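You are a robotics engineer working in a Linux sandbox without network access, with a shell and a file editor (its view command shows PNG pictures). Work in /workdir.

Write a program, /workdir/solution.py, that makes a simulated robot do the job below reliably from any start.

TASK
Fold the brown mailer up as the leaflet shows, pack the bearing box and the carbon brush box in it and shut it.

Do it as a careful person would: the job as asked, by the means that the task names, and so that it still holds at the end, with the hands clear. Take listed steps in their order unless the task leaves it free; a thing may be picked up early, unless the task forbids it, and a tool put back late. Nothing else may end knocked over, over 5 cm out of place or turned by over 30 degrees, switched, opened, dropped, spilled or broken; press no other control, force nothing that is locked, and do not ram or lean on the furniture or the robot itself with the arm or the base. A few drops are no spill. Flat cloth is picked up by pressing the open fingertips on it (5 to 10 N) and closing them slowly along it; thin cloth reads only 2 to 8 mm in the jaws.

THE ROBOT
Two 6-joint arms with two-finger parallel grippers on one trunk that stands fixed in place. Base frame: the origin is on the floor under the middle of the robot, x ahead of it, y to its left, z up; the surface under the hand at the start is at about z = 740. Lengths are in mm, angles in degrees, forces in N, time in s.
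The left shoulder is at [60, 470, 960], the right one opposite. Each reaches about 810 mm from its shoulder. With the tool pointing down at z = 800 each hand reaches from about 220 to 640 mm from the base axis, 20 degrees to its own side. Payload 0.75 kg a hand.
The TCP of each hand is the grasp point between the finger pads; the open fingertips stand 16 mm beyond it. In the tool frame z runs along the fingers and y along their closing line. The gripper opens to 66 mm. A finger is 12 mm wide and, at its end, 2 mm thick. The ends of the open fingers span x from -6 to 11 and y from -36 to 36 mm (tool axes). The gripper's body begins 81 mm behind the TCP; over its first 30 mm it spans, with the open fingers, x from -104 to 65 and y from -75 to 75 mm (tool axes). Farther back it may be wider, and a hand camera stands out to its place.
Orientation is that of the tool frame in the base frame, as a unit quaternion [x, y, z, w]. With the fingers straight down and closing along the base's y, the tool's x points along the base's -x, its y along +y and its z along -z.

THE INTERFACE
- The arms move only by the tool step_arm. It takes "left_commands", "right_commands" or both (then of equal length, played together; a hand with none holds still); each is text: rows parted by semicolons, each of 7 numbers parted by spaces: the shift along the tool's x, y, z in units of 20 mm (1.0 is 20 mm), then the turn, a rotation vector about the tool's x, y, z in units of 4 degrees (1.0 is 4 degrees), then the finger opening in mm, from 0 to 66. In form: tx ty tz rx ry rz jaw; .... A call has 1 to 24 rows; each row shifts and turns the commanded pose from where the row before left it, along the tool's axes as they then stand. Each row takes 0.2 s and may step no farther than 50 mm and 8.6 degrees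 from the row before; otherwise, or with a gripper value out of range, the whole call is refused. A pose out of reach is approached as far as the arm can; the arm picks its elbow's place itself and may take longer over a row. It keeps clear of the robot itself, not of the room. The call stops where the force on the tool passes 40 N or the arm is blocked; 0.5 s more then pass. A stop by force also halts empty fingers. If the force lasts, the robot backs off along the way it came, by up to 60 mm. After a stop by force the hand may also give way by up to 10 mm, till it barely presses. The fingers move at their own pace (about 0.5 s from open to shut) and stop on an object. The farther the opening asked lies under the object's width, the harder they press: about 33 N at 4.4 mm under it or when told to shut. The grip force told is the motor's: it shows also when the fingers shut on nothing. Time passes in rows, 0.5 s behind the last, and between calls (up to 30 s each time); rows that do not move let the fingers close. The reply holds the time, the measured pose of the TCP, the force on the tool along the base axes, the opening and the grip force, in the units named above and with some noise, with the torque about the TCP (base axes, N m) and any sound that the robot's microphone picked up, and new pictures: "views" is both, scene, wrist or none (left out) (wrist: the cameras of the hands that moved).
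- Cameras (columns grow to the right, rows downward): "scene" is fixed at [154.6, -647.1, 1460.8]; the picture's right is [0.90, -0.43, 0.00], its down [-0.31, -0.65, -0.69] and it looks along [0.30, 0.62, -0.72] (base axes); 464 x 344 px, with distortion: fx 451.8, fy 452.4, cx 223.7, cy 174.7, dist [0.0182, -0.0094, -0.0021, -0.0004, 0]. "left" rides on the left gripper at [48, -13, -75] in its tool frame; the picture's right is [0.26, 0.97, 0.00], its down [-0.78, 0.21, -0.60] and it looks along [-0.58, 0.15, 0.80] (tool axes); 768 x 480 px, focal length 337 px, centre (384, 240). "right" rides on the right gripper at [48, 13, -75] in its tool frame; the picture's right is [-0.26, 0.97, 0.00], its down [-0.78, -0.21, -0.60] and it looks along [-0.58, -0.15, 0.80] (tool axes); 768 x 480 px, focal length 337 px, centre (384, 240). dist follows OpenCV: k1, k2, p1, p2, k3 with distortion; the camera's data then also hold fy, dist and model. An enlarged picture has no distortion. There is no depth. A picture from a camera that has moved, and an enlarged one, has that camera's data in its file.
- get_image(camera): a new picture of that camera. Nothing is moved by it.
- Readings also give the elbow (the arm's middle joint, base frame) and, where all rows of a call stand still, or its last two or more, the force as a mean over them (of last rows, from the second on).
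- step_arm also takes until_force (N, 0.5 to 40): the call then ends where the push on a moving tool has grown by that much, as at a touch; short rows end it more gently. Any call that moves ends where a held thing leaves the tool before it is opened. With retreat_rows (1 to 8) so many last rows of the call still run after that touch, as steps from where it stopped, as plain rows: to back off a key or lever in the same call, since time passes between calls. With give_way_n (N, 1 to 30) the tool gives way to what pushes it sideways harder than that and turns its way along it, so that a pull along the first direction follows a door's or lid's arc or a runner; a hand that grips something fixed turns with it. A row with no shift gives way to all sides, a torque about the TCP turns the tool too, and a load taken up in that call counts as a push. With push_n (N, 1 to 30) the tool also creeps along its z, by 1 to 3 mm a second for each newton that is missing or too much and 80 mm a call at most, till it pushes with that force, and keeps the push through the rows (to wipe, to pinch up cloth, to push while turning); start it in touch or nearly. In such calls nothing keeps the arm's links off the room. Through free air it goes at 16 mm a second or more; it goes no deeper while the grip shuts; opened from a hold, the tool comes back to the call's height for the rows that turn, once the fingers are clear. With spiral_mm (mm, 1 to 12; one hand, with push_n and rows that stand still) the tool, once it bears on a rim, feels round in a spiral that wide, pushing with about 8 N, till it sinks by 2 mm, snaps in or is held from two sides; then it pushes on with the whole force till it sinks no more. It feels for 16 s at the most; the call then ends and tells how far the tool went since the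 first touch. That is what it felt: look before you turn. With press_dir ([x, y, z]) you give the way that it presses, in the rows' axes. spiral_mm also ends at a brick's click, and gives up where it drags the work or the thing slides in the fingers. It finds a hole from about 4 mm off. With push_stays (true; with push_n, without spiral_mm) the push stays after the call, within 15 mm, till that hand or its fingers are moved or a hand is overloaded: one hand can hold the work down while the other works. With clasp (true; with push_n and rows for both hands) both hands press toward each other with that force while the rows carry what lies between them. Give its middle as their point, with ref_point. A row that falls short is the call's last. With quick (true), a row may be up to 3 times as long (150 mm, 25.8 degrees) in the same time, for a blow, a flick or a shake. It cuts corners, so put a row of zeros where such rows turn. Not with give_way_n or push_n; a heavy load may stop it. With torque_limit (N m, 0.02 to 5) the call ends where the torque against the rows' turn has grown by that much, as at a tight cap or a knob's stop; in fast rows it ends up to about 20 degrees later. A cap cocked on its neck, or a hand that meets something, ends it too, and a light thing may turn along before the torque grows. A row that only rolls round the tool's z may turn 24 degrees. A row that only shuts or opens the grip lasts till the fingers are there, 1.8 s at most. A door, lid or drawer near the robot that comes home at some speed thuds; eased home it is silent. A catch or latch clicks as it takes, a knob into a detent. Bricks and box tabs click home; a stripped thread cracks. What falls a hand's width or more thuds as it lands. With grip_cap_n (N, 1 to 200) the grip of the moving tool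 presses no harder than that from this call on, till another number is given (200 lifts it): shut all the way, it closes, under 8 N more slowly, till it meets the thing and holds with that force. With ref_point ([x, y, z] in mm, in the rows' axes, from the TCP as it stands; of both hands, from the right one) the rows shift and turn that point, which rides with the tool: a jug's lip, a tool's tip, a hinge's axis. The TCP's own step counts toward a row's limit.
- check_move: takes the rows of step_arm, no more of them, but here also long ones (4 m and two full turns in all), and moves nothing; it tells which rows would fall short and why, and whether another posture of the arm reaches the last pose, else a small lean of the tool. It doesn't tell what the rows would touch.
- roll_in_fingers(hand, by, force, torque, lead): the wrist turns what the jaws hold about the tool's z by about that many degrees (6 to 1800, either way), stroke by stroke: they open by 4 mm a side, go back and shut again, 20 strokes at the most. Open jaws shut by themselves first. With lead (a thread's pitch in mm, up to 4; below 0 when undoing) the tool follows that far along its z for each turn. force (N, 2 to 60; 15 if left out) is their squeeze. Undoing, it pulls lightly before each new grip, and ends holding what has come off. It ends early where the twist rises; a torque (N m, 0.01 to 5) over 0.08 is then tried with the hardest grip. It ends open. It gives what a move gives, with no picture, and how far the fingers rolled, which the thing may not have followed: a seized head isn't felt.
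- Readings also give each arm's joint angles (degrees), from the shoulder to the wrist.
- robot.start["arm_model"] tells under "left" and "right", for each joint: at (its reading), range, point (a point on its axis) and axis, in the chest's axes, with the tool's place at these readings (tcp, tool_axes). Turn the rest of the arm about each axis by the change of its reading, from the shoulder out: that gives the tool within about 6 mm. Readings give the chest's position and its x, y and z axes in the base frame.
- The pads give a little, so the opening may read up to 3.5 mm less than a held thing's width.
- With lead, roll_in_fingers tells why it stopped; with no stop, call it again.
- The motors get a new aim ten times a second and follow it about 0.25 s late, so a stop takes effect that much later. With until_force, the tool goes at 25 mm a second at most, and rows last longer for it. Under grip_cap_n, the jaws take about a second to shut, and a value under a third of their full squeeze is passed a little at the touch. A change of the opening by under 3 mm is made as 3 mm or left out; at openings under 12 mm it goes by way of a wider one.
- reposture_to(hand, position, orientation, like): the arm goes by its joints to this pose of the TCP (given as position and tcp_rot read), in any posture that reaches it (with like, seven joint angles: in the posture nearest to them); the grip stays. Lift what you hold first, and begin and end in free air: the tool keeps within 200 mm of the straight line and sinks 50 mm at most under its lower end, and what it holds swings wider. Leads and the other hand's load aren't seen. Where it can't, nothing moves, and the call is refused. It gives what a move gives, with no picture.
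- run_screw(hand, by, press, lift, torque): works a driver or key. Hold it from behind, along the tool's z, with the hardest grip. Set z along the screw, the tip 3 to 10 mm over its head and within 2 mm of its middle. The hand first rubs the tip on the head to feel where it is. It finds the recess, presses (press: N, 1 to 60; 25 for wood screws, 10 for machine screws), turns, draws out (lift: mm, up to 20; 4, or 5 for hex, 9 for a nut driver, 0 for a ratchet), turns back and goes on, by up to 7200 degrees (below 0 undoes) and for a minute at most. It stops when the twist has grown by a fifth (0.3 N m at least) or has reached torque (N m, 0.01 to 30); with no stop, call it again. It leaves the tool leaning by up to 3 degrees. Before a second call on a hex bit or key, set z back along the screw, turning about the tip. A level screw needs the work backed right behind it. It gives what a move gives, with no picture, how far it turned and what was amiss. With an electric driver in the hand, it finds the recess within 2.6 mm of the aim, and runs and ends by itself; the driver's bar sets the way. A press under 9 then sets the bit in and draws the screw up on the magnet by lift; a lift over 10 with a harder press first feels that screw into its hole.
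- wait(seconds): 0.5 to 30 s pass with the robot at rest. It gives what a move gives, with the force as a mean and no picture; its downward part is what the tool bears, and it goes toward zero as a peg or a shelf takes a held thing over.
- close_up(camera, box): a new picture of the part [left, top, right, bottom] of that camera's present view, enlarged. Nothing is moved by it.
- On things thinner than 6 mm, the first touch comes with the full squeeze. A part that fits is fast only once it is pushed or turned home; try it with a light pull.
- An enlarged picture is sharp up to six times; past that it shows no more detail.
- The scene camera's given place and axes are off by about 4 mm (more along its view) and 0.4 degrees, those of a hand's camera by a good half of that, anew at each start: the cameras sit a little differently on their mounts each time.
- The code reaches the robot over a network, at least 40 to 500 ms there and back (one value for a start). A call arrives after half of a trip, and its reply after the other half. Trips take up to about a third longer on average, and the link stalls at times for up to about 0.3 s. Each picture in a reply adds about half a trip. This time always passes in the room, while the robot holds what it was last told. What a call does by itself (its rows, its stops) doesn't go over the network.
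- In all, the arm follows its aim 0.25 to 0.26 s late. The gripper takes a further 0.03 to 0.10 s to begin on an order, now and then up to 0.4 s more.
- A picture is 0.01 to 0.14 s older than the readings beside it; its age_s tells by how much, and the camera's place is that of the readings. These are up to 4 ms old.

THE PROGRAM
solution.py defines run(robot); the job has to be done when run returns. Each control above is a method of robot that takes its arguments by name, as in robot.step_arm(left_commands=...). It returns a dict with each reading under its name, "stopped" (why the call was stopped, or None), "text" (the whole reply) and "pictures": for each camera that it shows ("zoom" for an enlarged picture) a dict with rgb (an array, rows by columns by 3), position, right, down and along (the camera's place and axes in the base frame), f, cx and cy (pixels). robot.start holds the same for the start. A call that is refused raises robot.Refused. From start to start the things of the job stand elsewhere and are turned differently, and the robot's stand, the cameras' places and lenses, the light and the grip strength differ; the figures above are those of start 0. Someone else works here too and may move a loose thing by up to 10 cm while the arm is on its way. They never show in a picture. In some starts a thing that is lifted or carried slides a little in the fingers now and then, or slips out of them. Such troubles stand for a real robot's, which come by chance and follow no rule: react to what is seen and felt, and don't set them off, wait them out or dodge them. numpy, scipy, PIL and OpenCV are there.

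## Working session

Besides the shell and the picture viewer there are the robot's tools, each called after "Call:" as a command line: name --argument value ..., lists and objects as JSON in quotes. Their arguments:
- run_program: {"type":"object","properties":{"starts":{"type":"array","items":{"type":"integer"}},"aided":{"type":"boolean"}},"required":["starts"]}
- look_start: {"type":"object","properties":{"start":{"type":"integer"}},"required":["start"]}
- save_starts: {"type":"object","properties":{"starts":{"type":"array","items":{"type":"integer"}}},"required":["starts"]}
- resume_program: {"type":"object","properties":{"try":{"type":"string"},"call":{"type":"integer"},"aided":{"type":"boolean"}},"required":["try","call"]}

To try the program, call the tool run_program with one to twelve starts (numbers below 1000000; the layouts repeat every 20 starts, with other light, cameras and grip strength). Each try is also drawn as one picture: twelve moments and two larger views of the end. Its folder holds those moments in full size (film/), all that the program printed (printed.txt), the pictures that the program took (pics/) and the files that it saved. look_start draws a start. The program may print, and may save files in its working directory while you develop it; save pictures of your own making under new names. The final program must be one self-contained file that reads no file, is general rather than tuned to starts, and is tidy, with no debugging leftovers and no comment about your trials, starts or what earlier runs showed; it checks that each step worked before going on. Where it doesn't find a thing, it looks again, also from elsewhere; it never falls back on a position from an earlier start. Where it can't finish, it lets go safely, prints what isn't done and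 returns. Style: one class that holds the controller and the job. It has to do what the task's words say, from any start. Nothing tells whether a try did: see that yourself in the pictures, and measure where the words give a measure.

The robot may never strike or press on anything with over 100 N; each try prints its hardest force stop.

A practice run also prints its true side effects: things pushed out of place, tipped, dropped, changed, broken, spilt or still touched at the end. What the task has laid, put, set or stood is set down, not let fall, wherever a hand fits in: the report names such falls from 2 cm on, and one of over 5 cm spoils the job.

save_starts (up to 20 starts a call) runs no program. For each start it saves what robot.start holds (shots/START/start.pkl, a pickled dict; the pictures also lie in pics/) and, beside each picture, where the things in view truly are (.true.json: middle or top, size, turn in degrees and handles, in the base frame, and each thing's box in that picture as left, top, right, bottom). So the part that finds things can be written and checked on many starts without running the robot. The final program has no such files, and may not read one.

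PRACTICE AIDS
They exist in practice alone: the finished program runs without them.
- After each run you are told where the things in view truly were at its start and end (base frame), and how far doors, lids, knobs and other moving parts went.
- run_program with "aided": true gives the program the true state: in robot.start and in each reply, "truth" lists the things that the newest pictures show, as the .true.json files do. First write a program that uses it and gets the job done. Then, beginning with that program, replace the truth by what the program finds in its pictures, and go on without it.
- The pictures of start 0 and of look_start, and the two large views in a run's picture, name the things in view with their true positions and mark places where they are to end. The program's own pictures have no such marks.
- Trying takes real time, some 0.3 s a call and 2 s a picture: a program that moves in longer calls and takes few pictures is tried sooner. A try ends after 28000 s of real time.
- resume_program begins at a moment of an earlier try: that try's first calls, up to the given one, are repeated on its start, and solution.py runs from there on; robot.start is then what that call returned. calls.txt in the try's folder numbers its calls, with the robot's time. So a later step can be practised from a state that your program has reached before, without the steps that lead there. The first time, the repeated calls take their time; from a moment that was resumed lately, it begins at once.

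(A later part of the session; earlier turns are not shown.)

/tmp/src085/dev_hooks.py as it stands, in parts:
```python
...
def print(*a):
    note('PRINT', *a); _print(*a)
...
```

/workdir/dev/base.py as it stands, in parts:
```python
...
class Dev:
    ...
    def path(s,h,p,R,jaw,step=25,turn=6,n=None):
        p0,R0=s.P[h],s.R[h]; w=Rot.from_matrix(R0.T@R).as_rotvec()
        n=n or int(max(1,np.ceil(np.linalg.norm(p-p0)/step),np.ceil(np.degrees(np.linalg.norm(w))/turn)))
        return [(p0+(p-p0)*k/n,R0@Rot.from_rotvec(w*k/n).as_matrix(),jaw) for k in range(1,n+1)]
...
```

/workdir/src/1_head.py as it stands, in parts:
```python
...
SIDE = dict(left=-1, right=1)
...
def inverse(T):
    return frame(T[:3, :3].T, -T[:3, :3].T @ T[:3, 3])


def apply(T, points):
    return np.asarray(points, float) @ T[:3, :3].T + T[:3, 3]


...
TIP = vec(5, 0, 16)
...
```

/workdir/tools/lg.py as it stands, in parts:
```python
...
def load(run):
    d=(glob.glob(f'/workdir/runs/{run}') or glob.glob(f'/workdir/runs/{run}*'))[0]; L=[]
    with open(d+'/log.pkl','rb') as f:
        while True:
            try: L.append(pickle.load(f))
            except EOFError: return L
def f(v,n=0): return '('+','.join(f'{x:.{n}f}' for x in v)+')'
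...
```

```bash
cd /workdir; grep -n "start_side" -A1 runs/086_start47/dev.txt | grep -v "^--" | cut -c1-120 | head -40; cat tools/creases.py
```

```text
18:[162] start_side left li try0
19-   188  stopped in row 3 (left hand): the held thing left the tool; the commanded pose is now the measured one
21:[198] start_side right ri try0
22-  look 227 t285 (343,14,-89) off(0.5,0.3,-0.4) ri1/-0
23:[227] start_side right ri try1
24-  look 256 t323 (346,22,-89) off(-0.1,0.5,0.3) li16/20 ri1/0
25:[256] start_side right ri try2
26-  look 285 t360 (347,29,-90) off(0.1,-0.3,-0.3) li16/20 ri1/-0
29:[304] start_side right ri try3
30-  look 331 t421 (353,15,-91) off(0.3,-0.1,-0.2) li16/20 ri1/-0
31:[331] start_side right ri try4
32-  look 358 t456 (354,20,-91) off(0.3,0.2,0.5) li16/20 ri1/0
33:[358] start_side right ri try5
34-  look 386 t492 (356,25,-92) off(-0.1,0.8,-0.1) li16/20 ri0/-0
37:[406] start_side right ri try6
38-  look 434 t555 (353,12,-90) off(0.1,0.6,0.4) li15/20 ri1/0
39:[434] start_side right ri try7
40-  look 461 t591 (355,20,-91) off(-0.2,0.2,-0.1) li15/20 ri1/0
41:[461] start_side right ri try8
42-  look 490 t628 (355,24,-91) off(0.2,0.4,-0.3) li15/20 ri1/-0
45:[508] start_side right ri try9
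46-  look 537 t690 (352,15,-90) off(0.7,0.0,-0.4) li15/20 ri1/-0
47:[537] start_side right ri try10
48-  look 566 t727 (353,20,-90) off(0.5,0.2,0.5) li15/20 ri1/0
49:[566] start_side right ri try11
50-  look 594 t764 (354,24,-90) off(0.1,-0.1,0.3) li15/20 ri0/0
"""creases.py RUN [names]: one line for each start_crease"""
import sys,re; A=sys.argv[1:]; sys.argv=['x']
exec(open('/workdir/tools/lg.py').read().split("if __name__")[0])
for d in sorted(glob.glob(f'/workdir/runs/{A[0]}*')):
    L=load(d.split('/')[-1]); txt=open(d+'/dev.txt').read()
    for m in re.finditer(r'\[(\d+)\] start_(?:crease|wall|back|front|side)(?: left| right)? (\w+) try(\d)(.*?)look (\d+)[^\n]*\) (.*?)\n',txt,re.S):
        if len(A)>1 and m[2] not in A[1:]: continue
        E=[e for e in L if int(m[1])<e['n']<int(m[5]) and e['name']=='step_arm']
        h='left' if 'left_commands' in E[0]['args'] else 'right'
        P=[e for e in E if e['force'][h][2]<-15 and e['force'][h][:2].any()]
        if not P: continue
        B=inverse(P[0]['box']); seat=[e for e in E if abs(e['force'][h][2]+4)<.1][0]
        er=lambda e:B[:3,:3]@apply(e['tool'][h]-e['aimed'][h],TIP)
        ro=lambda e:(B[:3,:3]@turn_of(e['tool'][h][:3,:3]@e['aimed'][h][:3,:3].T))
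        print(d[-2:].strip('t'),m[2],m[3],h[0],'x',f((B@P[0]['tool'][h])[:3,0]),'q4',int(P[0]['goal'][h][3]),'seat',f(er(seat),1),'n',len(P),'w',' '.join(f"{e['reply'][h+'_grip_width']:.1f}" for e in P[:6]),'g',f"{P[0]['reply'][h+'_finger_force']:.0f}",'Fz',' '.join(f"{e['reply'][h+'_force'][2]:.0f}" for e in P[:5]),'e',f(er(P[min(2,len(P)-1)])),f(ro(P[min(2,len(P)-1)]),1),m[6][:9])
```

```bash
cd /workdir; cat > tools/cr2.py <<'EOF'
"""cr2.py RUN names: pushes and readings in each start_crease"""
import sys,re; A=sys.argv[1:]; sys.argv=['x']
exec(open('/workdir/tools/lg.py').read().split("if __name__")[0])
for d in sorted(glob.glob(f'/workdir/runs/{A[0]}*')):
    L=load(d.split('/')[-1]); txt=open(d+'/dev.txt').read()
    for m in re.finditer(r'\[(\d+)\] start_(?:crease|wall|back|front|side)(?: left| right)? (\w+) try(\d+)(.*?)look (\d+)[^\n]*?\) off\S+ (.*?)\n',txt,re.S):
        if m[2] not in A[1:]: continue
        E=[e for e in L if int(m[1])<e['n']<int(m[5]) and e['name']=='step_arm']
        h='left' if 'left_commands' in E[0]['args'] else 'right'
        P=[e for e in E if e['force'][h][2]<-15 and e['force'][h][:2].any()]
        if not P: continue
        B=inverse(P[0]['box']); r=re.search(m[2]+r'-?\d+',m[6])
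        print(d[-2:].strip('t'),m[2],m[3],h[0],'q4 %4d'%P[0]['goal'][h][3],'n%2d'%len(P),'p',' '.join(f"{-e['force'][h][2]:.0f}" for e in P[:7:2]),'Fz',' '.join(f"{e['reply'][h+'_force'][2]:.0f}" for e in P[:7:2]),'w',' '.join(f"{e['reply'][h+'_grip_width']:.1f}" for e in P[:7]),'g',' '.join(f"{e['reply'][h+'_finger_force']:.0f}" for e in P[:7:2]),r and r[0])
EOF
python3 tools/cr2.py 086 F | head -30; python3 tools/cr2.py 086 B | head -20
```

```text
41 F 0 l q4   -2 n 6 p 26 40 40 Fz 16 19 17 w 64.7 64.5 64.3 64.0 63.7 58.4 g 7 12 10 F3
41 F 1 l q4   -2 n14 p 26 38 40 40 Fz 19 20 18 17 w 65.2 65.0 64.8 64.0 63.0 59.6 59.4 g 8 15 13 5 F24
43 F 0 r q4    0 n14 p 25 36 40 40 Fz 24 17 17 17 w 63.6 63.6 63.3 63.0 62.7 62.4 61.9 g 7 12 11 9 F22
48 F 0 l q4   -3 n 7 p 26 40 40 40 Fz 18 17 19 20 w 65.2 65.0 64.8 64.4 64.0 63.6 55.7 g 8 11 10 0 F4
48 F 1 l q4   -3 n 6 p 27 39 40 Fz 21 18 18 w 65.2 64.8 64.4 64.2 61.9 56.2 g 9 14 13 F6
48 F 2 l q4   -3 n 7 p 26 40 40 40 Fz 16 18 19 16 w 65.5 65.2 65.0 64.6 64.2 63.8 56.2 g 6 8 8 0 F9
48 F 3 l q4   -3 n 7 p 26 39 40 40 Fz 19 18 20 18 w 65.4 64.8 64.2 63.8 63.5 62.9 56.4 g 6 10 11 0 F10
48 F 4 l q4   -2 n 4 p 27 39 Fz 22 18 w 63.5 63.1 62.5 58.1 g 8 13 F12
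50 F 0 r q4   -3 n11 p 26 40 40 40 Fz 19 18 18 18 w 65.2 65.0 64.8 64.4 64.2 63.8 63.4 g 7 9 10 9 F14
53 F 0 r q4   -5 n10 p 28 37 40 40 Fz 24 19 20 19 w 65.5 65.1 64.8 64.4 64.0 63.7 63.3 g 7 10 10 8 F12
54 F 0 r q4    0 n14 p 27 37 40 40 Fz 22 16 18 16 w 64.8 64.6 64.4 64.3 63.8 63.6 63.1 g 5 10 11 10 F23
55 F 0 r q4    0 n14 p 27 40 40 40 Fz 20 20 20 18 w 65.1 64.8 64.8 64.5 64.2 63.6 63.3 g 7 11 10 9 F24
57 F 0 l q4   -5 n14 p 27 40 40 40 Fz 20 22 18 19 w 65.2 64.8 64.8 64.4 64.1 63.7 63.4 g 7 9 9 9 F24
58 F 0 l q4   -3 n 7 p 26 40 40 40 Fz 17 19 19 20 w 64.7 64.7 64.4 64.1 63.8 63.3 54.6 g 5 11 11 0 F4
58 F 1 l q4   -2 n 6 p 26 40 40 Fz 19 18 18 w 63.8 63.6 63.3 62.7 60.8 57.7 g 8 14 12 F5
58 F 2 l q4   -2 n 7 p 26 39 40 40 Fz 18 17 18 19 w 64.1 63.8 63.6 63.3 63.0 62.7 56.6 g 7 8 8 0 F8
58 F 3 l q4   -2 n 7 p 27 40 40 40 Fz 19 18 19 17 w 63.0 62.7 62.4 62.2 61.9 61.3 54.0 g 6 11 11 0 F11
58 F 4 l q4   -3 n 6 p 28 37 40 Fz 26 19 20 w 64.7 64.1 63.8 61.3 59.1 57.4 g 9 13 10 F10
58 F 5 l q4   -2 n 7 p 27 37 40 40 Fz 20 17 18 20 w 64.4 64.1 63.6 63.3 62.7 62.2 56.0 g 8 8 8 0 F13
59 F 0 r q4    1 n14 p 25 38 40 40 Fz 19 19 19 19 w 63.3 63.1 62.9 62.7 62.4 62.0 61.7 g 6 10 10 9 F23
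41 B 0 l q4    0 n14 p 23 30 37 38 Fz 28 21 21 24 w 65.2 65.0 64.7 64.5 64.3 63.8 63.4 g 12 14 15 13 B17
43 B 0 r q4    2 n14 p 23 31 38 38 Fz 24 19 20 22 w 65.0 64.7 64.7 64.4 64.1 63.8 63.3 g 12 14 15 13 B17
47 B 0 l q4    0 n14 p 26 35 38 38 Fz 24 18 20 20 w 65.2 65.1 64.8 64.5 64.3 63.8 63.4 g 10 15 16 13 B15
48 B 0 l q4    0 n14 p 23 31 38 38 Fz 25 20 20 25 w 65.0 64.8 64.4 64.2 63.8 63.5 63.1 g 11 15 16 13 B16
50 B 0 r q4    0 n14 p 24 32 38 38 Fz 24 20 21 22 w 65.0 64.8 64.6 64.4 64.0 63.6 63.2 g 9 16 15 13 B17
51 B 0 r q4    0 n14 p 24 32 38 38 Fz 24 19 22 24 w 64.7 64.4 64.4 64.1 63.8 63.3 63.0 g 10 15 16 13 B17
53 B 0 r q4   -1 n 9 p 24 32 38 38 Fz 26 19 19 23 w 65.1 64.8 64.8 64.4 64.0 63.7 63.3 g 10 16 16 14 B5
53 B 1 r q4   -1 n 3 p 24 33 Fz 22 20 w 64.8 63.7 59.1 g 13 12 B8
53 B 2 r q4   -1 n14 p 25 31 38 38 Fz 25 19 19 23 w 65.1 64.8 64.8 64.4 63.7 63.3 62.6 g 8 12 12 11 B21
54 B 0 r q4    2 n14 p 24 30 38 38 Fz 26 19 21 24 w 64.9 64.6 64.4 64.3 63.8 63.4 63.1 g 11 16 15 15 B17
55 B 0 r q4    3 n14 p 24 31 38 38 Fz 25 20 20 25 w 64.8 64.5 64.2 64.2 63.9 63.3 63.0 g 12 14 14 12 B16
57 B 0 l q4   -2 n14 p 24 31 38 38 Fz 25 18 20 24 w 65.5 65.2 64.8 64.8 64.4 64.1 63.4 g 10 16 16 13 B17
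58 B 0 l q4    0 n14 p 23 32 38 38 Fz 21 18 20 24 w 65.5 65.0 65.0 64.7 64.4 63.8 63.3 g 10 16 15 16 B16
59 B 0 r q4    4 n14 p 23 30 37 38 Fz 26 21 22 23 w 65.1 64.9 64.5 64.3 63.9 63.6 63.1 g 10 15 16 13 B17
```

```bash
cd /workdir; python3 tools/cr2.py 086 li ri | awk '$3<4' | head -40; python3 tools/lg.py 086_start47 200 222 | cut -c1-150
```

```text
41 li 0 l q4    1 n14 p 26 34 36 36 Fz 20 20 18 17 w 65.1 65.0 64.8 64.5 64.3 64.0 63.7 g 7 8 7 7 li13
41 li 1 l q4    1 n 6 p 26 36 36 Fz 18 18 18 w 63.6 62.9 62.2 61.5 59.9 56.7 g 6 9 8 li13
41 li 2 l q4    1 n10 p 26 36 36 36 Fz 18 16 17 16 w 60.8 60.1 59.6 58.9 58.4 57.7 55.6 g 7 7 7 6 li20
41 ri 0 r q4    1 n12 p 25 33 36 36 Fz 18 19 20 20 w 65.2 65.1 65.0 64.5 64.4 64.0 63.7 g 7 7 6 7 ri14
41 ri 1 r q4    1 n11 p 24 35 36 36 Fz 16 19 19 17 w 61.5 61.0 60.8 60.3 59.8 59.2 58.7 g 7 9 10 7 ri22
43 li 0 l q4    2 n14 p 25 32 36 36 Fz 19 19 21 20 w 64.4 64.1 63.8 63.8 63.6 63.3 62.7 g 7 7 8 7 li21
43 ri 0 r q4    3 n14 p 26 34 36 36 Fz 17 19 20 21 w 62.2 61.9 61.9 61.6 61.6 61.3 60.8 g 7 6 6 7 ri21
47 li 0 l q4    0 n14 p 24 32 36 36 Fz 17 19 20 18 w 64.5 64.1 64.0 63.8 63.6 63.3 63.0 g 5 9 7 5 li17
47 ri 0 r q4    3 n 7 p 23 34 36 36 Fz 14 18 19 19 w 63.3 63.1 63.0 62.9 62.4 62.2 56.7 g 7 6 5 0 ri1
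47 ri 1 r q4    3 n 7 p 26 33 36 36 Fz 20 20 19 21 w 65.1 65.0 64.5 64.4 64.1 63.8 56.0 g 7 9 8 0 ri1
47 ri 2 r q4    3 n 7 p 26 32 36 36 Fz 20 19 19 18 w 65.4 65.2 65.0 64.8 64.5 64.1 57.1 g 8 6 5 0 ri1
47 ri 3 r q4    3 n 7 p 24 34 36 36 Fz 16 18 19 17 w 65.5 65.2 65.1 64.8 64.5 64.3 58.1 g 8 7 5 0 ri1
48 li 0 l q4    0 n14 p 26 36 36 36 Fz 16 15 18 19 w 64.6 64.4 64.2 64.0 63.8 63.3 63.1 g 8 6 6 7 li16
48 ri 0 r q4    0 n14 p 24 34 36 36 Fz 15 18 19 18 w 65.2 65.0 64.8 64.4 64.2 63.8 63.6 g 6 5 7 5 ri21
50 li 0 l q4   -1 n14 p 26 33 36 36 Fz 19 18 19 19 w 64.8 64.4 64.2 64.0 63.8 63.6 63.2 g 5 9 7 6 li19
50 ri 0 r q4    0 n14 p 27 33 36 36 Fz 20 17 20 19 w 64.8 64.4 64.2 64.0 63.8 63.6 63.2 g 6 9 8 6 ri21
51 li 0 l q4    2 n14 p 25 34 36 36 Fz 17 18 19 21 w 63.3 63.0 62.7 62.7 62.4 62.2 61.9 g 8 7 5 8 li18
51 ri 0 r q4    0 n14 p 26 34 36 36 Fz 20 18 19 21 w 65.5 65.2 65.0 64.7 64.7 64.1 63.8 g 8 7 5 8 ri22
53 li 0 l q4    1 n14 p 26 34 36 36 Fz 18 18 20 20 w 65.1 65.1 64.8 64.8 64.4 64.0 63.7 g 7 6 9 7 li17
53 ri 0 r q4   -1 n14 p 25 35 36 36 Fz 15 19 20 18 w 65.5 65.1 64.8 64.8 64.4 64.0 63.7 g 7 7 4 8 ri20
54 li 0 l q4   -1 n14 p 24 34 36 36 Fz 16 19 18 18 w 64.3 63.9 63.8 63.6 63.4 63.1 62.7 g 8 7 5 7 li19
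54 ri 0 r q4    3 n 7 p 22 32 36 36 Fz 16 17 18 19 w 63.9 63.8 63.6 63.4 63.2 62.7 54.1 g 8 7 5 0 ri1
54 ri 1 r q4    3 n 7 p 24 34 36 36 Fz 16 18 19 18 w 61.9 61.7 61.5 61.4 61.2 60.9 52.7 g 7 8 8 0 ri1
54 ri 2 r q4    3 n14 p 23 33 36 36 Fz 16 18 19 18 w 62.2 62.1 61.9 61.7 61.5 61.2 61.0 g 6 7 7 6 ri21
55 li 0 l q4   -1 n12 p 27 34 36 36 Fz 19 20 16 17 w 64.5 64.5 64.2 63.9 63.9 63.6 63.0 g 7 8 6 7 li8
55 li 1 l q4   -1 n12 p 26 35 36 36 Fz 20 16 17 18 w 65.1 64.8 64.5 63.9 63.3 61.8 60.6 g 8 9 9 7 li21
55 ri 0 r q4    4 n14 p 23 36 36 36 Fz 12 18 18 20 w 65.4 65.1 65.1 64.8 64.5 64.2 63.9 g 7 6 8 7 ri23
57 li 0 l q4   -2 n14 p 26 36 36 36 Fz 17 17 20 20 w 65.2 65.2 65.2 64.8 64.4 64.1 63.7 g 8 7 6 8 li16
57 ri 0 r q4   -1 n14 p 25 33 36 36 Fz 19 19 19 19 w 62.3 61.9 61.9 61.6 61.6 61.2 60.8 g 5 9 8 6 ri20
58 li 0 l q4    0 n14 p 24 35 36 36 Fz 15 17 19 22 w 65.0 64.7 64.7 64.4 64.1 63.8 63.3 g 6 4 7 5 li16
58 ri 0 r q4    3 n14 p 27 35 36 36 Fz 18 18 19 19 w 64.7 64.4 64.4 64.1 63.8 63.6 63.3 g 5 8 7 5 ri19
59 li 0 l q4   -1 n14 p 26 34 36 36 Fz 20 20 19 21 w 63.6 63.5 63.3 63.1 62.9 62.6 62.2 g 9 8 6 9 li19
59 ri 0 r q4    4 n14 p 22 29 33 36 Fz 17 21 22 23 w 62.0 61.8 61.6 61.5 61.3 61.0 60.8 g 5 9 8 7 ri24
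200 252 step r(181,-0,111) e(0.1,-0.1,-0.2) F(3,-3,-0) p(0,0,0) j64/65.9 g0  
201 253 step r(181,-1,7) e(0.4,-0.6,-1.5) F(-1,2,2) p(0,0,0) j64/65.9 g0  
204 255 step r(180,-1,7) e(0.0,-0.5,-1.0) F(-2,2,-2) p(0,0,0) j64/65.9 g0  
205 256 step r(181,-1,9) e(0.5,-0.6,0.4) F(-1,0,-2) p(0,0,0) j64/65.9 g0  
206 257 step r(181,0,9) e(0.6,0.4,0.2) F(2,-2,1) p(0,0,0) j64/65.9 g0  
207 259 step r(181,-0,2) e(8.8,-0.2,-1.0) F(13,-6,11) p(0,0,-4) j64/65.9 g0  
208 261 step r(171,1,2) e(7.6,1.4,-0.7) F(12,-5,11) p(0,0,-4) j64/65.9 g0  
209 262 step r(172,0,1) e(1.1,0.1,-0.5) F(-3,1,2) p(0,0,-4) j64/65.7 g0  
210 263 step r(173,-1,1) e(1.5,-0.5,-1.0) F(-3,5,16) p(0,0,-18) j64/65.9 g0  
211 264 step r(173,-1,1) e(1.5,-1.5,-0.8) F(0,3,14) p(-2,-0,-23) j54/63.3 g7  
212 266 step r(173,-2,4) e(1.6,-1.6,-0.8) F(5,-3,19) p(-2,-0,-30) j54/63.1 g7  
213 267 step r(172,-1,5) e(1.7,-1.4,-1.1) F(3,-2,18) p(-2,-0,-34) j54/63.0 g6  
214 268 step r(172,-2,8) e(1.8,-1.5,-0.8) F(4,-3,18) p(-2,-0,-36) j54/62.9 g6  
215 269 step r(171,-1,10) e(1.7,-1.4,-0.4) F(5,-3,19) p(-2,-0,-36) j53/62.4 g5  
216 271 step r(171,-1,12) e(1.9,-1.2,-0.5) F(7,-5,20) p(-2,-0,-36) j53/62.2 g10  
217 272 step r(170,-1,12) e(1.3,-0.9,-1.5) F(5,-2,19) p(-2,-0,-36) j55/56.7 g0  
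218 274 step r(170,1,15) e(1.6,1.2,1.0) F(1,-0,-1) p(0,0,-8) j61/60.8 g0  
219 275 step r(168,3,24) e(-0.3,2.8,2.1) F(-1,0,-2) p(0,0,0) j61/60.8 g0  
220 276 step r(174,-0,54) e(0.9,-0.0,0.6) F(-4,4,-2) p(0,0,0) j62/60.8 g0  
221 278 step r(175,0,118) e(0.2,0.4,0.1) F(-3,3,-2) p(0,0,0) j63/60.8 g0  
222 281 repo r(228,-4,267) e(0.5,0.2,1.2) F(-2,3,-2) p(0,0,0) j63/60.8 g0  
```

```bash
cd /workdir; for r in 085 086; do for k in F B "li ri"; do echo -n "$r $k: "; python3 tools/cr2.py $r $k | sed -E 's/.* n ?([0-9]+) p.*/\1/' | sort -n | uniq -c | awk '{printf "n%s:%s ",$2,$1}'; echo; done; done; grep -n -E "^(MOST|STIFF|FRICTION|SAG|TIP)" src/1_head.py; grep -n "range(6, 55" -A4 /tmp/src085/5_job.py
```

```text
085 F: n3:2 n4:1 n5:1 n6:2 n7:10 n8:1 n10:3 n12:2 n14:7 
085 B: n13:1 n14:11 
085 li ri: n7:2 n10:3 n12:5 n13:2 n14:19 
086 F: n4:1 n6:4 n7:7 n10:1 n11:1 n14:6 
086 B: n3:1 n9:1 n14:12 
086 li ri: n6:1 n7:14 n10:1 n11:1 n12:3 n14:21 
165:TIP = vec(5, 0, 16)
178:SAG = np.array([[0, 0.135, 0, 0, 0, -0.1], [0, 0.136, 0.074, 0.54, 0.26, 3.7]])
179:FRICTION = np.array([[0.19, 0.546, 0.46, 0.2, 0.23, 0.23], [0, 0.066, 0, 0, 0.08, 0]])
181:STIFFNESS = np.radians([130.0, 265.0, 250.0, 60.0, 115.0, 30.0])
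183:MOST_READING = 36.0
51:        for angle in range(6, 55, 4):
52-            T, jaw, _ = roll(angle, shift)
53-            if play > 8 or not self.bear(hand, (T, jaw - play - (9 if angle < 25 else 6)), weight, drag * inward, gripping=True,
54-                                         grip_cap_n=cap(angle)) or jaw - play - self.grip(hand) > 4.5:
55-                break
```

```bash
cd /workdir; grep -n -A60 "\] tuck" runs/086_start58/dev.txt | cut -c1-150 | head -50
```

```text
84:[927] tuck T try0
85-   947  stopped in row 3 (right hand): the held thing left the tool; the commanded pose is now the measured one
86-  look 962 t1418 (382,7,-85) off(0.4,-1.4,-0.4) T63/65 lt97/93
87-[962] wing right rw try0
88-  look 994 t1474 (382,7,-85) off(0.1,-2.0,-0.6) lt97/93 rw82/89
89-[994] wing left lw try0
90-  look 1027 t1529 (365,4,-76) off(-0.6,-1.5,-0.8) L7/? T56/51 lt97/93 lw32/32 rw82/89
91-[1027] shift try1
92-  look 1047 t1558 (388,-13,-85) off(-0.6,-0.9,-0.9) lt97/93 rw82/88
93-[1047] wing left lw try1
94-  look 1079 t1614 (371,-13,-76) off(-1.7,-1.4,-0.6) lt97/93 lw32/32 rw82/88
95-[1079] shift try2
96-  look 1099 t1641 (393,-19,-84) off(-0.3,-1.6,-0.8) lt97/92 rw82/88
97-[1099] shift try2
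98-  look 1123 t1672 (388,-16,-87) off(-0.0,-2.3,-0.7) lt97/92 rt93/89 rw82/88
99-[1123] shift try2
100-  look 1147 t1703 (392,-21,-85) off(-0.7,-1.9,-0.6) lt97/92 rt93/89 rw82/88
101-[1147] shift try2
102-  look 1169 t1733 (394,-25,-84) off(-0.6,-1.6,-0.8) lt97/92 rt93/89 rw82/88
103-[1169] shift try2
104-  look 1193 t1764 (392,-20,-85) off(-0.4,-1.2,-0.3) lt97/92 rt93/89 rw82/88
105-[1193] wing left lw try2
106-  look 1226 t1821 (375,-75,-80) off(-0.5,-2.1,-0.9) lw138/32 rt93/88 rw82/88
107-[1226] shift try0
108-  look 1250 t1854 (397,-31,-84) off(-0.7,-2.0,-0.9) lt97/92 lw138/32 rt93/88 rw82/88
109-[1250] shift try0
110-  look 1272 t1884 (397,-35,-88) off(-0.0,-2.4,-0.4) lt97/91 lw138/32 rt93/88 rw81/88
111-[1272] shift try0
112-  look 1296 t1915 (400,-31,-82) off(0.7,-1.4,-0.7) lt97/91 lw138/32 rt93/88 rw81/88
113-[1296] shift try0
114-  look 1320 t1947 (394,-26,-85) off(-0.6,-1.8,-1.0) lt97/91 lw138/32 rt93/88 rw81/88
115-[1320] shift try0
116-  look 1344 t1978 (387,-42,-89) off(0.9,-1.9,-1.1) lw139/32 rt93/88 rw80/88
117-[1344] shut L T try0
118-  look 1382 t2043 (380,-55,-90) off(0.5,-2.5,-0.8) L75/? T96/? lt97/93 lw139/-38 rt93/88 rw80/89
119-[1382] shut L T try1
120-  look 1419 t2104 (373,-39,-98) off(0.7,-1.1,-0.7) L85/? T89/? lw139/-30 rt93/88 rw80/89
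121-PRINT The mailer is folded, packed and shut.
122-cpu 34 time 2104.4 calls 1419
```

```bash
cd /workdir; python3 tools/lg.py 086_start58 1002 1021 all | cut -c1-200; echo; python3 tools/lg.py 086_start57 $(grep "wing left" runs/086_start57/dev.txt | head -1 | sed -E 's/\[([0-9]+)\].*/\1/' | awk '{print $1+8, $1+27}') all | cut -c1-200; ls runs/086_start58/my | tail -75 | grep jpg | head -20
```

```text
1002 1485 step l(-231,-19,268) e(-0.9,-0.1,1.6) F(1,2,-2) p(0,0,0) j66/65.8 g0 r(32,0,34) e(-0.9,0.3,0.4) F(3,-2,1) p(0,0,0) j0/0.0 g22  
1003 1486 step l(-231,-19,268) e(-1.0,-0.1,1.6) F(1,2,-1) p(0,0,0) j66/65.8 g0 r(33,1,34) e(-0.4,0.8,0.4) F(0,-0,1) p(0,0,0) j0/0.0 g22  
1004 1487 step l(-231,-19,268) e(-1.1,-0.1,1.7) F(1,2,-0) p(0,0,0) j66/65.8 g0 r(33,1,24) e(-0.0,0.9,2.2) F(-0,-0,2) p(0,0,0) j0/0.0 g22  
1005 1489 step l(-231,-19,268) e(-1.1,-0.1,1.8) F(0,2,-0) p(0,0,0) j66/65.8 g0 r(34,1,22) e(0.8,0.5,0.8) F(-9,8,18) p(0,0,-20) j0/0.0 g22  
1006 1490 step l(-231,-19,268) e(-1.1,-0.1,1.8) F(-0,2,-1) p(0,0,0) j66/65.8 g0 r(34,0,22) e(1.1,0.3,0.7) F(-6,5,23) p(0,0,-24) j0/0.0 g22  
1007 1493 repo l(-169,71,165) e(1.5,-2.5,1.4) F(-2,-3,1) p(0,0,0) j66/65.8 g0 r(35,-0,22) e(1.6,-0.4,0.4) F(-5,4,26) p(0,0,-24) j0/0.0 g22  
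1008 1494 step l(-168,72,165) e(2.1,-2.0,1.7) F(-1,-3,1) p(0,0,0) j0/0.0 g20 r(35,-1,22) e(1.8,-0.6,0.4) F(-5,3,26) p(0,0,-24) j0/0.0 g22  
1009 1496 step l(-113,74,103) e(0.3,0.5,-0.0) F(-2,-4,1) p(0,0,0) j0/0.0 g20 r(35,-1,22) e(2.2,-0.9,0.4) F(-4,4,27) p(0,0,-24) j0/0.0 g21  
1010 1498 step l(-116,56,103) e(-2.1,4.7,-0.2) F(-2,5,-4) p(0,0,0) j22/21.3 g0 r(35,-1,22) e(2.3,-0.8,0.5) F(-4,3,26) p(0,0,-24) j0/0.0 g22  
1011 1500 step l(-89,54,105) e(-4.7,10.6,1.4) F(-10,-0,3) p(0,0,0) j44/44.5 g0 r(36,-1,22) e(2.6,-1.1,0.5) F(-4,2,27) p(0,0,-24) j0/0.0 g22  
1012 1502 step l(-84,58,105) e(-8.9,13.2,0.1) F(-11,0,3) p(0,0,0) j42/40.6 g0 r(36,-1,22) e(3.2,-1.2,0.5) F(-2,2,27) p(0,0,-24) j0/0.0 g22  
1013 1503 step l(-75,56,107) e(-7.0,11.4,1.3) F(-10,1,3) p(0,0,0) j32/32.2 g0 r(36,-1,22) e(3.3,-1.3,0.5) F(-3,1,27) p(0,0,-24) j0/0.0 g23  
1014 1505 step l(-62,58,108) e(-5.1,9.9,1.9) F(-9,-1,4) p(0,0,0) j16/15.4 g0 r(36,-1,22) e(3.4,-1.4,0.4) F(-3,2,27) p(0,0,-24) j0/0.0 g22  
1015 1509 wait l(-61,58,108) e(-4.1,10.4,1.9) F(-9,0,3) p(0,0,0) j16/15.4 g0 r(37,-2,22) e(3.9,-1.5,0.4) F(-2,2,28) p(0,0,-24) j0/0.0 g23  
1016 1511 step l(-66,43,108) e(-9.3,19.1,1.8) F(-3,13,-6) p(0,0,0) j64/62.4 g0 r(35,-7,22) e(2.5,-7.5,0.3) F(3,-9,33) p(0,0,-24) j0/0.0 g22  
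1017 1513 step l(-136,28,137) e(1.2,0.9,1.8) F(2,3,-2) p(0,0,0) j66/66.1 g0 r(35,-8,22) e(2.2,-7.7,0.4) F(1,-4,27) p(0,0,-24) j0/0.0 g22  
1018 1516 step l(-137,28,137) e(0.3,0.5,2.0) F(2,2,-3) p(0,0,0) j66/66.1 g0 r(34,-0,32) e(1.0,-0.1,-1.0) F(0,-1,-2) p(0,0,0) j0/0.0 g22  
1019 1517 step l(-137,27,137) e(0.1,0.3,2.1) F(2,2,-2) p(0,0,0) j66/66.1 g0 r(32,-30,135) e(-0.7,-0.7,-0.0) F(-3,1,-2) p(0,0,0) j0/0.0 g22  
1020 1521 repo l(-230,-18,268) e(0.1,0.6,1.4) F(1,3,-0) p(0,0,0) j66/66.1 g0 r(31,-31,137) e(-1.5,-1.2,2.2) F(-2,1,-1) p(0,0,0) j0/0.0 g22  
1021 1522 repo l(-230,-19,267) e(-0.0,0.4,1.3) F(1,4,-0) p(0,0,0) j66/66.1 g0 r(131,-58,184) e(-0.1,0.4,-0.8) F(-3,2,0) p(0,0,0) j0/0.0 g22  

775 1144 step l(-230,-25,266) e(-2.0,-0.1,-0.0) F(0,0,-0) p(0,0,0) j66/65.9 g0 r(33,-0,33) e(0.0,-0.3,-0.2) F(0,0,1) p(0,0,0) j0/0.0 g26  
776 1145 step l(-230,-25,266) e(-2.0,-0.1,0.0) F(0,1,-2) p(0,0,0) j66/65.9 g0 r(34,-1,23) e(1.2,-1.0,1.4) F(3,-3,5) p(0,0,0) j0/0.0 g26  
777 1147 step l(-231,-25,266) e(-2.1,-0.2,0.2) F(-0,1,-1) p(0,0,0) j66/65.9 g0 r(34,-1,22) e(0.8,-1.2,0.7) F(-5,6,22) p(0,0,-20) j0/0.0 g26  
778 1148 step l(-231,-25,266) e(-2.1,-0.2,0.2) F(1,1,-0) p(0,0,0) j66/65.9 g0 r(34,-1,22) e(0.9,-1.3,0.6) F(-5,3,23) p(0,0,-22) j0/0.0 g26  
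779 1151 repo l(-170,72,163) e(0.4,-1.1,-0.2) F(-1,-3,1) p(0,0,0) j66/65.9 g0 r(34,-2,22) e(1.3,-1.7,0.7) F(-2,2,23) p(0,0,-22) j0/0.0 g26  
780 1152 step l(-169,73,164) e(1.3,-0.7,0.6) F(-1,-1,1) p(0,0,0) j0/0.0 g23 r(34,-2,22) e(1.4,-1.9,0.6) F(-3,2,25) p(0,0,-22) j0/0.0 g25  
781 1154 step l(-115,73,102) e(-1.5,-0.2,-1.4) F(-2,-4,1) p(0,0,0) j0/0.0 g22 r(35,-2,22) e(1.7,-2.2,0.6) F(-2,2,24) p(0,0,-22) j0/0.0 g26  
782 1156 step l(-119,55,102) e(-4.5,3.8,-1.1) F(-3,4,-4) p(0,0,0) j22/21.2 g0 r(35,-2,22) e(1.8,-2.3,0.6) F(-2,2,25) p(0,0,-22) j0/0.0 g26  
783 1157 step l(-87,47,103) e(-3.2,2.8,-1.1) F(-5,-3,2) p(0,0,0) j44/44.6 g0 r(35,-2,22) e(1.9,-2.3,0.5) F(-2,2,24) p(0,0,-22) j0/0.0 g26  
784 1158 step l(-77,45,104) e(-2.1,0.3,-1.4) F(-4,-3,3) p(0,0,0) j42/41.8 g0 r(35,-2,22) e(2.1,-2.4,0.5) F(-1,2,24) p(0,0,-22) j0/0.0 g26  
785 1160 step l(-70,45,105) e(-1.3,0.4,-1.1) F(-4,-3,1) p(0,0,0) j32/32.0 g0 r(35,-3,22) e(2.1,-2.5,0.5) F(-2,2,24) p(0,0,-22) j0/0.0 g26  
786 1162 step l(-58,49,105) e(-0.8,0.8,-0.6) F(-3,-2,2) p(0,0,0) j16/26.3 g0 r(35,-3,22) e(2.1,-2.6,0.5) F(-2,1,24) p(0,0,-22) j0/0.0 g26  
787 1166 wait l(-57,50,106) e(-0.1,1.9,-0.5) F(-3,-1,1) p(0,0,0) j16/15.1 g1 r(35,-3,22) e(2.4,-2.9,0.6) F(-1,1,24) p(0,0,-22) j0/0.0 g26  
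788 1168 step l(-58,25,105) e(-1.4,0.7,-0.6) F(2,4,-4) p(0,0,0) j64/64.4 g0 r(36,-3,22) e(2.7,-3.1,0.3) F(-1,1,24) p(0,0,-22) j0/0.0 g26  
789 1170 step l(-136,26,136) e(0.9,-1.2,0.8) F(2,3,-3) p(0,0,0) j66/64.4 g0 r(36,-3,22) e(2.8,-3.2,0.3) F(-2,1,25) p(0,0,-22) j0/0.0 g25  
790 1172 step l(-137,25,136) e(0.3,-1.7,1.3) F(1,3,-2) p(0,0,0) j66/64.4 g0 r(32,-1,32) e(-0.7,-1.0,-1.3) F(1,-2,-2) p(0,0,0) j0/0.0 g26  
791 1174 step l(-137,25,136) e(0.2,-1.7,1.4) F(2,3,-3) p(0,0,0) j66/64.4 g0 r(31,-30,133) e(-2.0,-0.9,-1.9) F(-0,0,-3) p(0,0,0) j0/0.0 g26  
792 1177 repo l(-231,-24,264) e(-1.4,0.6,-2.1) F(1,3,-1) p(0,0,0) j66/64.4 g0 r(30,-30,135) e(-2.7,-0.8,-0.0) F(-0,0,-2) p(0,0,0) j0/0.0 g26  
793 1179 repo l(-231,-25,265) e(-1.5,0.1,-0.8) F(1,2,-1) p(0,0,0) j66/64.4 g0 r(131,-54,184) e(-1.0,0.7,-0.5) F(-5,1,1) p(0,0,0) j0/0.0 g26  
794 1182 repo l(-231,-25,265) e(-1.7,-0.3,-1.1) F(1,3,-2) p(0,0,0) j66/64.4 g0 r(225,-48,265) e(-0.5,1.1,-1.0) F(-1,3,-0) p(0,0,0) j0/0.0 g26  
1099_right.jpg
1105_left.jpg
1121_left.jpg
1123_right.jpg
1129_left.jpg
1145_left.jpg
1147_right.jpg
1153_left.jpg
1167_left.jpg
1169_right.jpg
1175_left.jpg
1191_left.jpg
1193_right.jpg
1199_left.jpg
1224_left.jpg
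1226_right.jpg
1232_left.jpg
1248_left.jpg
1250_right.jpg
1256_left.jpg
```

```bash
cd /workdir; ls runs/086_start58/my | grep jpg | awk -F_ '$1>=985 && $1<=1030'; sed -n 1,165p src/1_head.py | grep -n -i -B1 -A3 "wing"
```

```text
0992_left.jpg
0994_right.jpg
1000_left.jpg
1025_left.jpg
1027_right.jpg
```

```bash
cd /workdir; grep -n -i "wing" src/1_head.py src/2_see.py; python3 - <<'EOF'
import cv2,numpy as np
d='runs/086_start58/my/'
ims=[cv2.resize(cv2.imread(d+f)[90:400,190:600],None,fx=1.9,fy=1.9,interpolation=cv2.INTER_CUBIC) for f in ('0992_left.jpg','0994_right.jpg','1025_left.jpg','1027_right.jpg')]
cv2.imwrite('view/m.png',np.vstack([np.hstack(ims[:2]),np.hstack(ims[2:])]))
EOF
```

```text
src/1_head.py:202:    "wing": ("lid", (82, 0), (1, 0), [(82, 114.3), (89, 115.3), (96, 118.5), (104, 125.5), (114, 137), (127.5, 160.5),
src/2_see.py:141:            swing = (np.cross(points[:, None] - hinge_points, slope[:, None]) * hinge_axes).sum(2) * shape["carries"][slabs]
src/2_see.py:142:            rows.append(np.c_[slope @ pivot[:3, :3], np.radians(np.c_[np.cross(points - base[:3, 3], slope) @ pivot[:3, :3], swing])])
```

View /workdir/view/m.png

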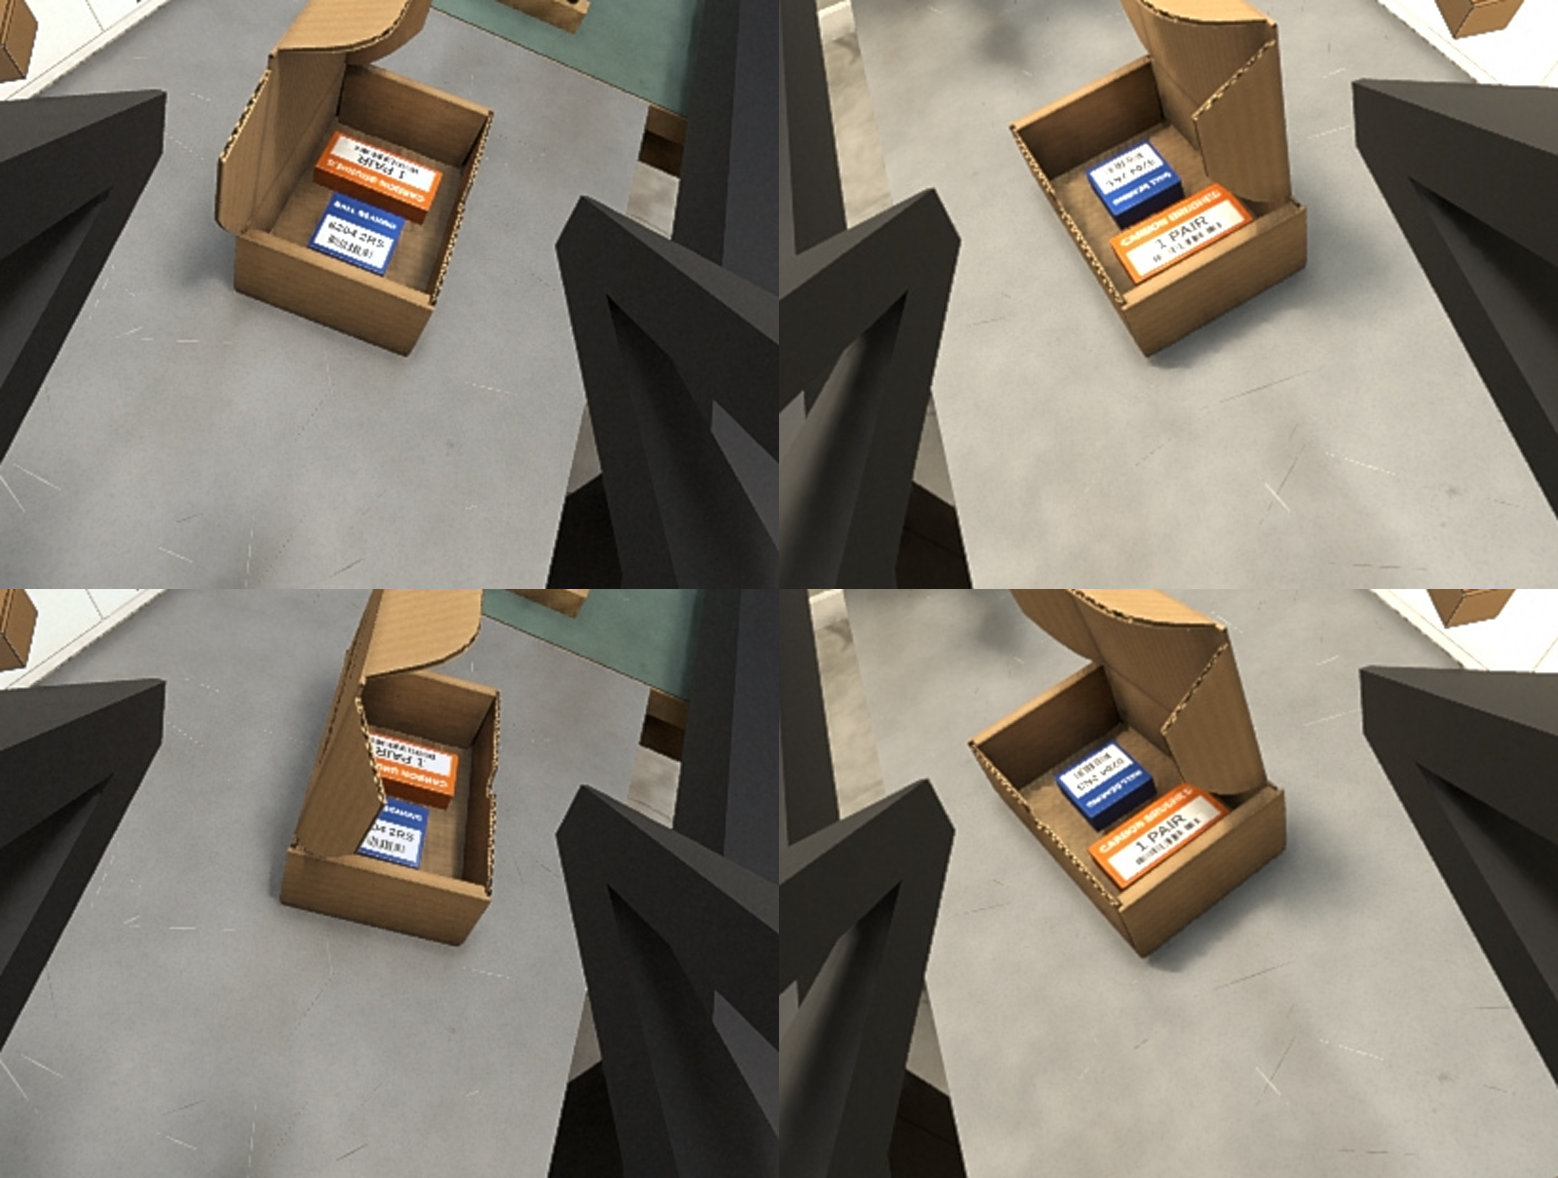

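```bash
cd /workdir; cat > tools/lid.py <<'EOF'
import sys,glob,pickle,os
for d in sorted(sum((glob.glob(f'/workdir/runs/{r}_*') for r in sys.argv[1:]),[])):
    out=[];last=None
    fs=sorted(glob.glob(d+'/my/*_right.pkl'))
    st=sorted(int(os.path.basename(f)[:-4]) for f in glob.glob(d+'/state/*.pkl'))
    for n in st:
        s=pickle.load(open(f'{d}/state/{n}.pkl','rb'))
        if s['op'] in('tuck','wing','shut'):
            t=s['truth'].get('brown mailer lid'); b=s['truth'].get('brown mailer back wall')
            out.append(f"{s['op']}: L{s['angles']['lid']:.0f}/"+(f"{t['now']:.0f}" if t and t['call']>n-8 else '?')+f" B{s['angles']['back']:.0f}/"+(f"{b['now']:.0f}" if b and b['call']>n-8 else '?'))
    print(d[-11:],' | '.join(out[:5]))
EOF
python3 tools/lid.py 085 086; python3 - <<'EOF'
import pickle
s=pickle.load(open('/workdir/runs/086_start58/state/994.pkl','rb'))
print(s['truth']['brown mailer lid'])
EOF
```

```text
085_start40 tuck: L4/? B87/? | wing: L4/? B88/? | wing: L1/? B90/? | shut: L-0/? B91/?
085_start41 tuck: L3/? B87/? | wing: L3/? B87/? | wing: L1/? B90/? | shut: L-0/? B90/?
085_start42 tuck: L3/? B87/? | wing: L4/? B88/? | wing: L1/? B90/? | shut: L1/? B91/?
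085_start43 
085_start44 tuck: L2/? B88/? | wing: L3/? B88/? | wing: L0/? B90/? | shut: L0/? B91/?
085_start45 tuck: L4/? B87/? | wing: L4/? B86/? | wing: L0/? B90/? | shut: L0/? B91/?
085_start46 tuck: L4/? B86/? | wing: L6/? B87/? | wing: L2/? B90/? | shut: L1/? B90/?
085_start48 tuck: L0/? B89/? | wing: L2/? B89/? | wing: L1/? B91/? | wing: L1/? B91/? | wing: L1/? B91/?
085_start49 tuck: L1/? B89/? | wing: L1/? B89/? | wing: L-1/? B92/? | wing: L-1/? B92/? | shut: L-1/? B91/?
085_start52 tuck: L2/? B88/? | wing: L3/? B88/? | wing: L0/? B90/? | shut: L0/? B91/?
085_start54 tuck: L3/? B87/? | wing: L4/? B88/? | wing: L2/? B90/? | shut: L1/? B90/?
085_start56 tuck: L3/? B87/? | wing: L3/? B87/? | wing: L1/? B90/? | shut: L1/? B91/?
086_start41 tuck: L3/? B87/? | wing: L4/? B87/? | wing: L1/? B90/? | shut: L1/? B91/?
086_start43 tuck: L2/? B88/? | wing: L3/? B87/? | wing: L0/? B91/? | shut: L1/? B91/?
086_start47 
086_start48 tuck: L1/? B88/? | wing: L2/? B89/? | wing: L1/? B90/? | shut: L1/? B90/?
086_start50 tuck: L4/? B87/? | wing: L4/? B87/? | wing: L1/? B90/? | shut: L-0/? B91/?
086_start51 
086_start53 tuck: L2/? B87/? | wing: L2/? B88/? | wing: L1/? B90/? | shut: L-2/? B89/?
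086_start54 tuck: L2/? B88/? | wing: L3/? B88/? | wing: L2/? B90/? | shut: L1/? B91/?
086_start55 tuck: L3/? B87/? | wing: L4/? B87/? | wing: L1/? B91/? | shut: L-0/? B91/?
086_start57 tuck: L3/? B87/? | wing: L3/? B88/? | wing: L1/? B91/? | shut: L-0/? B91/?
086_start58 tuck: L2/? B88/? | wing: L3/? B87/? | wing: L1/? B91/? | wing: L7/? B90/? | wing: L8/? B90/?
086_start59 tuck: L4/? B87/? | wing: L3/? B87/? | wing: L1/? B89/? | shut: L0/? B90/?
{'name': 'brown mailer lid', 'centre': [439.0, 13.0, 851.0], 'moves': 'turns', 'axis': [0.09, -1.0, 0.0], 'pivot': [438.0, 13.0, 796.0], 'now': -0.6, 'shut_open': [90.0, 0.0], 'call': 968}
```

```bash
cd /workdir; cat > tools/wg.py <<'EOF'
import sys,re; A=sys.argv[1:]; sys.argv=['x']
exec(open('/workdir/tools/lg.py').read().split("if __name__")[0])
for r in A:
  for d in sorted(glob.glob(f'/workdir/runs/{r}*')):
    L=load(d.split('/')[-1]); txt=open(d+'/dev.txt').read(); t=d[-2:]
    for m in re.finditer(r'\[(\d+)\] wing (\w+) (\w+) try(\d+)(.*?)look (\d+)([^\n]*)\n',txt,re.S):
        h=m[2]; E=[e for e in L if int(m[1])<e['n']<int(m[6]) and e['name']=='step_arm' and h+'_commands' in e['args']]
        k=[i for i,e in enumerate(E) if 15<e['jaw'][h]<30][0]; B=inverse(E[0]['box'])
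        er=lambda e:B[:3,:3]@apply(e['tool'][h]-e['aimed'][h],TIP)*(SIDE[h],1,1)
        t+=f" | {h[0]} "+' '.join(f(er(e)) for e in E[k:k+3])+' '+re.search(m[3]+r'\S+',m[7])[0]
    print(t)
EOF
python3 tools/wg.py 085 086; sed -n 190,206p src/1_head.py
```

```text
40 | r (3,3,-2) (4,3,-0) (2,1,-0) rw90/89 | l (5,5,0) (2,3,0) (0,1,-0) lw93/91
41 | r (4,3,0) (2,3,1) (1,-0,0) rw92/90 | l (2,4,1) (2,5,-1) (-0,2,-0) lw91/87
42 | r (4,3,-3) (3,3,-1) (1,1,-2) rw89/88 | l (4,4,-1) (1,3,-0) (2,0,-1) lw92/88
43
44 | r (3,4,-1) (1,4,1) (1,1,0) rw88/88 | l (4,4,-0) (3,3,1) (1,-1,-1) lw79/84
45 | r (3,5,-1) (4,4,0) (2,2,-0) rw93/87 | l (3,4,-0) (1,1,-1) (1,1,-0) lw88/89
46 | r (3,2,1) (3,1,1) (2,0,0) rw92/87 | l (4,4,-0) (1,1,1) (2,1,1) lw90/89
48 | r (4,2,-1) (3,2,1) (0,-0,0) rw74/90 | r (-0,1,1) (1,1,-1) (-0,1,-1) rw77/90 | r (0,-0,1) (-0,1,-1) (0,-0,-1) rw76/92 | r (0,-1,0) (-0,-1,-1) (0,-1,-0) rw75/92
49 | r (3,5,-1) (2,2,-1) (2,2,-2) rw103/90 | l (1,1,1) (-1,1,1) (0,1,1) lw24/25 | l (0,1,0) (2,2,0) (1,2,0) lw85/89
52 | r (4,5,-0) (4,3,0) (2,1,-2) rw83/87 | l (3,3,-1) (4,0,-0) (2,-1,-1) lw92/89
54 | r (3,2,-2) (3,2,0) (1,0,-1) rw87/85 | l (4,5,0) (2,3,-0) (2,1,-1) lw91/89
56 | r (3,3,-0) (1,3,-0) (1,1,-0) rw93/90 | l (4,3,-2) (3,1,-1) (1,-2,-0) lw94/90
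41 | r (4,4,-0) (3,4,-3) (1,1,-3) rw85/88 | l (3,4,-1) (2,3,2) (-1,2,1) lw94/90
43 | r (4,3,-2) (3,1,-2) (2,0,-3) rw88/90 | l (4,4,-1) (2,1,-1) (1,-0,-0) lw92/87
47
48 | r (4,4,-1) (4,3,-2) (2,2,-1) rw80/88 | l (4,4,-2) (5,4,2) (1,2,1) lw90/90
50 | r (4,4,-2) (3,2,-0) (1,1,-1) rw84/86 | l (4,4,-1) (0,1,-0) (1,1,0) lw93/89
51
53 | r (3,3,-0) (2,2,-1) (1,1,-1) rw90/90 | l (4,4,-1) (2,3,1) (1,1,1) lw86/87
54 | r (3,4,-2) (2,1,-0) (1,-0,-1) rw88/88 | l (3,5,-0) (3,2,-0) (1,1,-1) lw88/86
55 | r (3,2,-4) (3,2,-2) (2,1,-1) rw94/90 | l (3,3,-1) (-0,0,0) (0,-1,-0) lw92/90
57 | r (3,4,-1) (2,2,-1) (1,-0,-0) rw77/85 | l (5,4,-1) (3,3,-1) (2,0,-1) lw94/90
58 | r (4,2,-3) (3,2,-0) (2,2,0) rw82/89 | l (2,5,-0) (5,11,1) (9,13,0) lw32/32 | l (-2,1,3) (4,7,2) (6,9,2) lw32/32 | l (-2,-0,1) (3,6,2) (4,8,3) lw138/32
59 | r (5,5,-1) (1,2,-2) (1,1,-1) rw87/89 | l (4,4,-1) (1,2,1) (1,0,-1) lw81/87

# -------------------------------------------------------------------- the things

BOARD = 3.0
# The right half of the blank: for each panel the one it hangs on, a point of its crease, the way it lies from there,
# and its outline.
HALF_BLANK = {
    "floor": (None, (0, 0), (0, 0), [(93.2, -56.5), (93.2, 56.5)]),
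    "front": ("floor", (0, -56.5), (0, -1), [(2, -100.7), (7.6, -103.8), (10.8, -111.4), (90, -111.4), (90, -56.5)]),
    "back": ("floor", (0, 56.5), (0, 1), [(90, 56.5), (90, 111.7)]),
    "lid": ("back", (0, 111.7), (0, 1), [(82, 111.7), (82, 221.1)]),
    "tuck": ("lid", (0, 221.1), (0, 1), [(77.3, 221.1), (77.3, 247.5), (75.6, 256), (70.8, 263), (63.7, 267.8), (55.3, 269.8)]),
    "wing": ("lid", (82, 0), (1, 0), [(82, 114.3), (89, 115.3), (96, 118.5), (104, 125.5), (114, 137), (127.5, 160.5),
                                      (127.5, 198), (82, 214.5)]),
    "front ear": ("front", (90, 0), (1, 0), [(90, -109), (116.5, -107.5), (142, -93.5), (142, -63.5), (138, -59.6), (90, -59.6)]),
    "back ear": ("back", (90, 0), (1, 0), [(90, 59.6), (138, 59.6), (142, 63.5), (142, 93.5), (116.5, 107.5), (90, 109)]),
    "outer": ("floor", (93.2, 0), (1, 0), [(93.2, -57.7), (148.3, -57.7), (148.3, 57.7), (93.2, 57.7)]),
```

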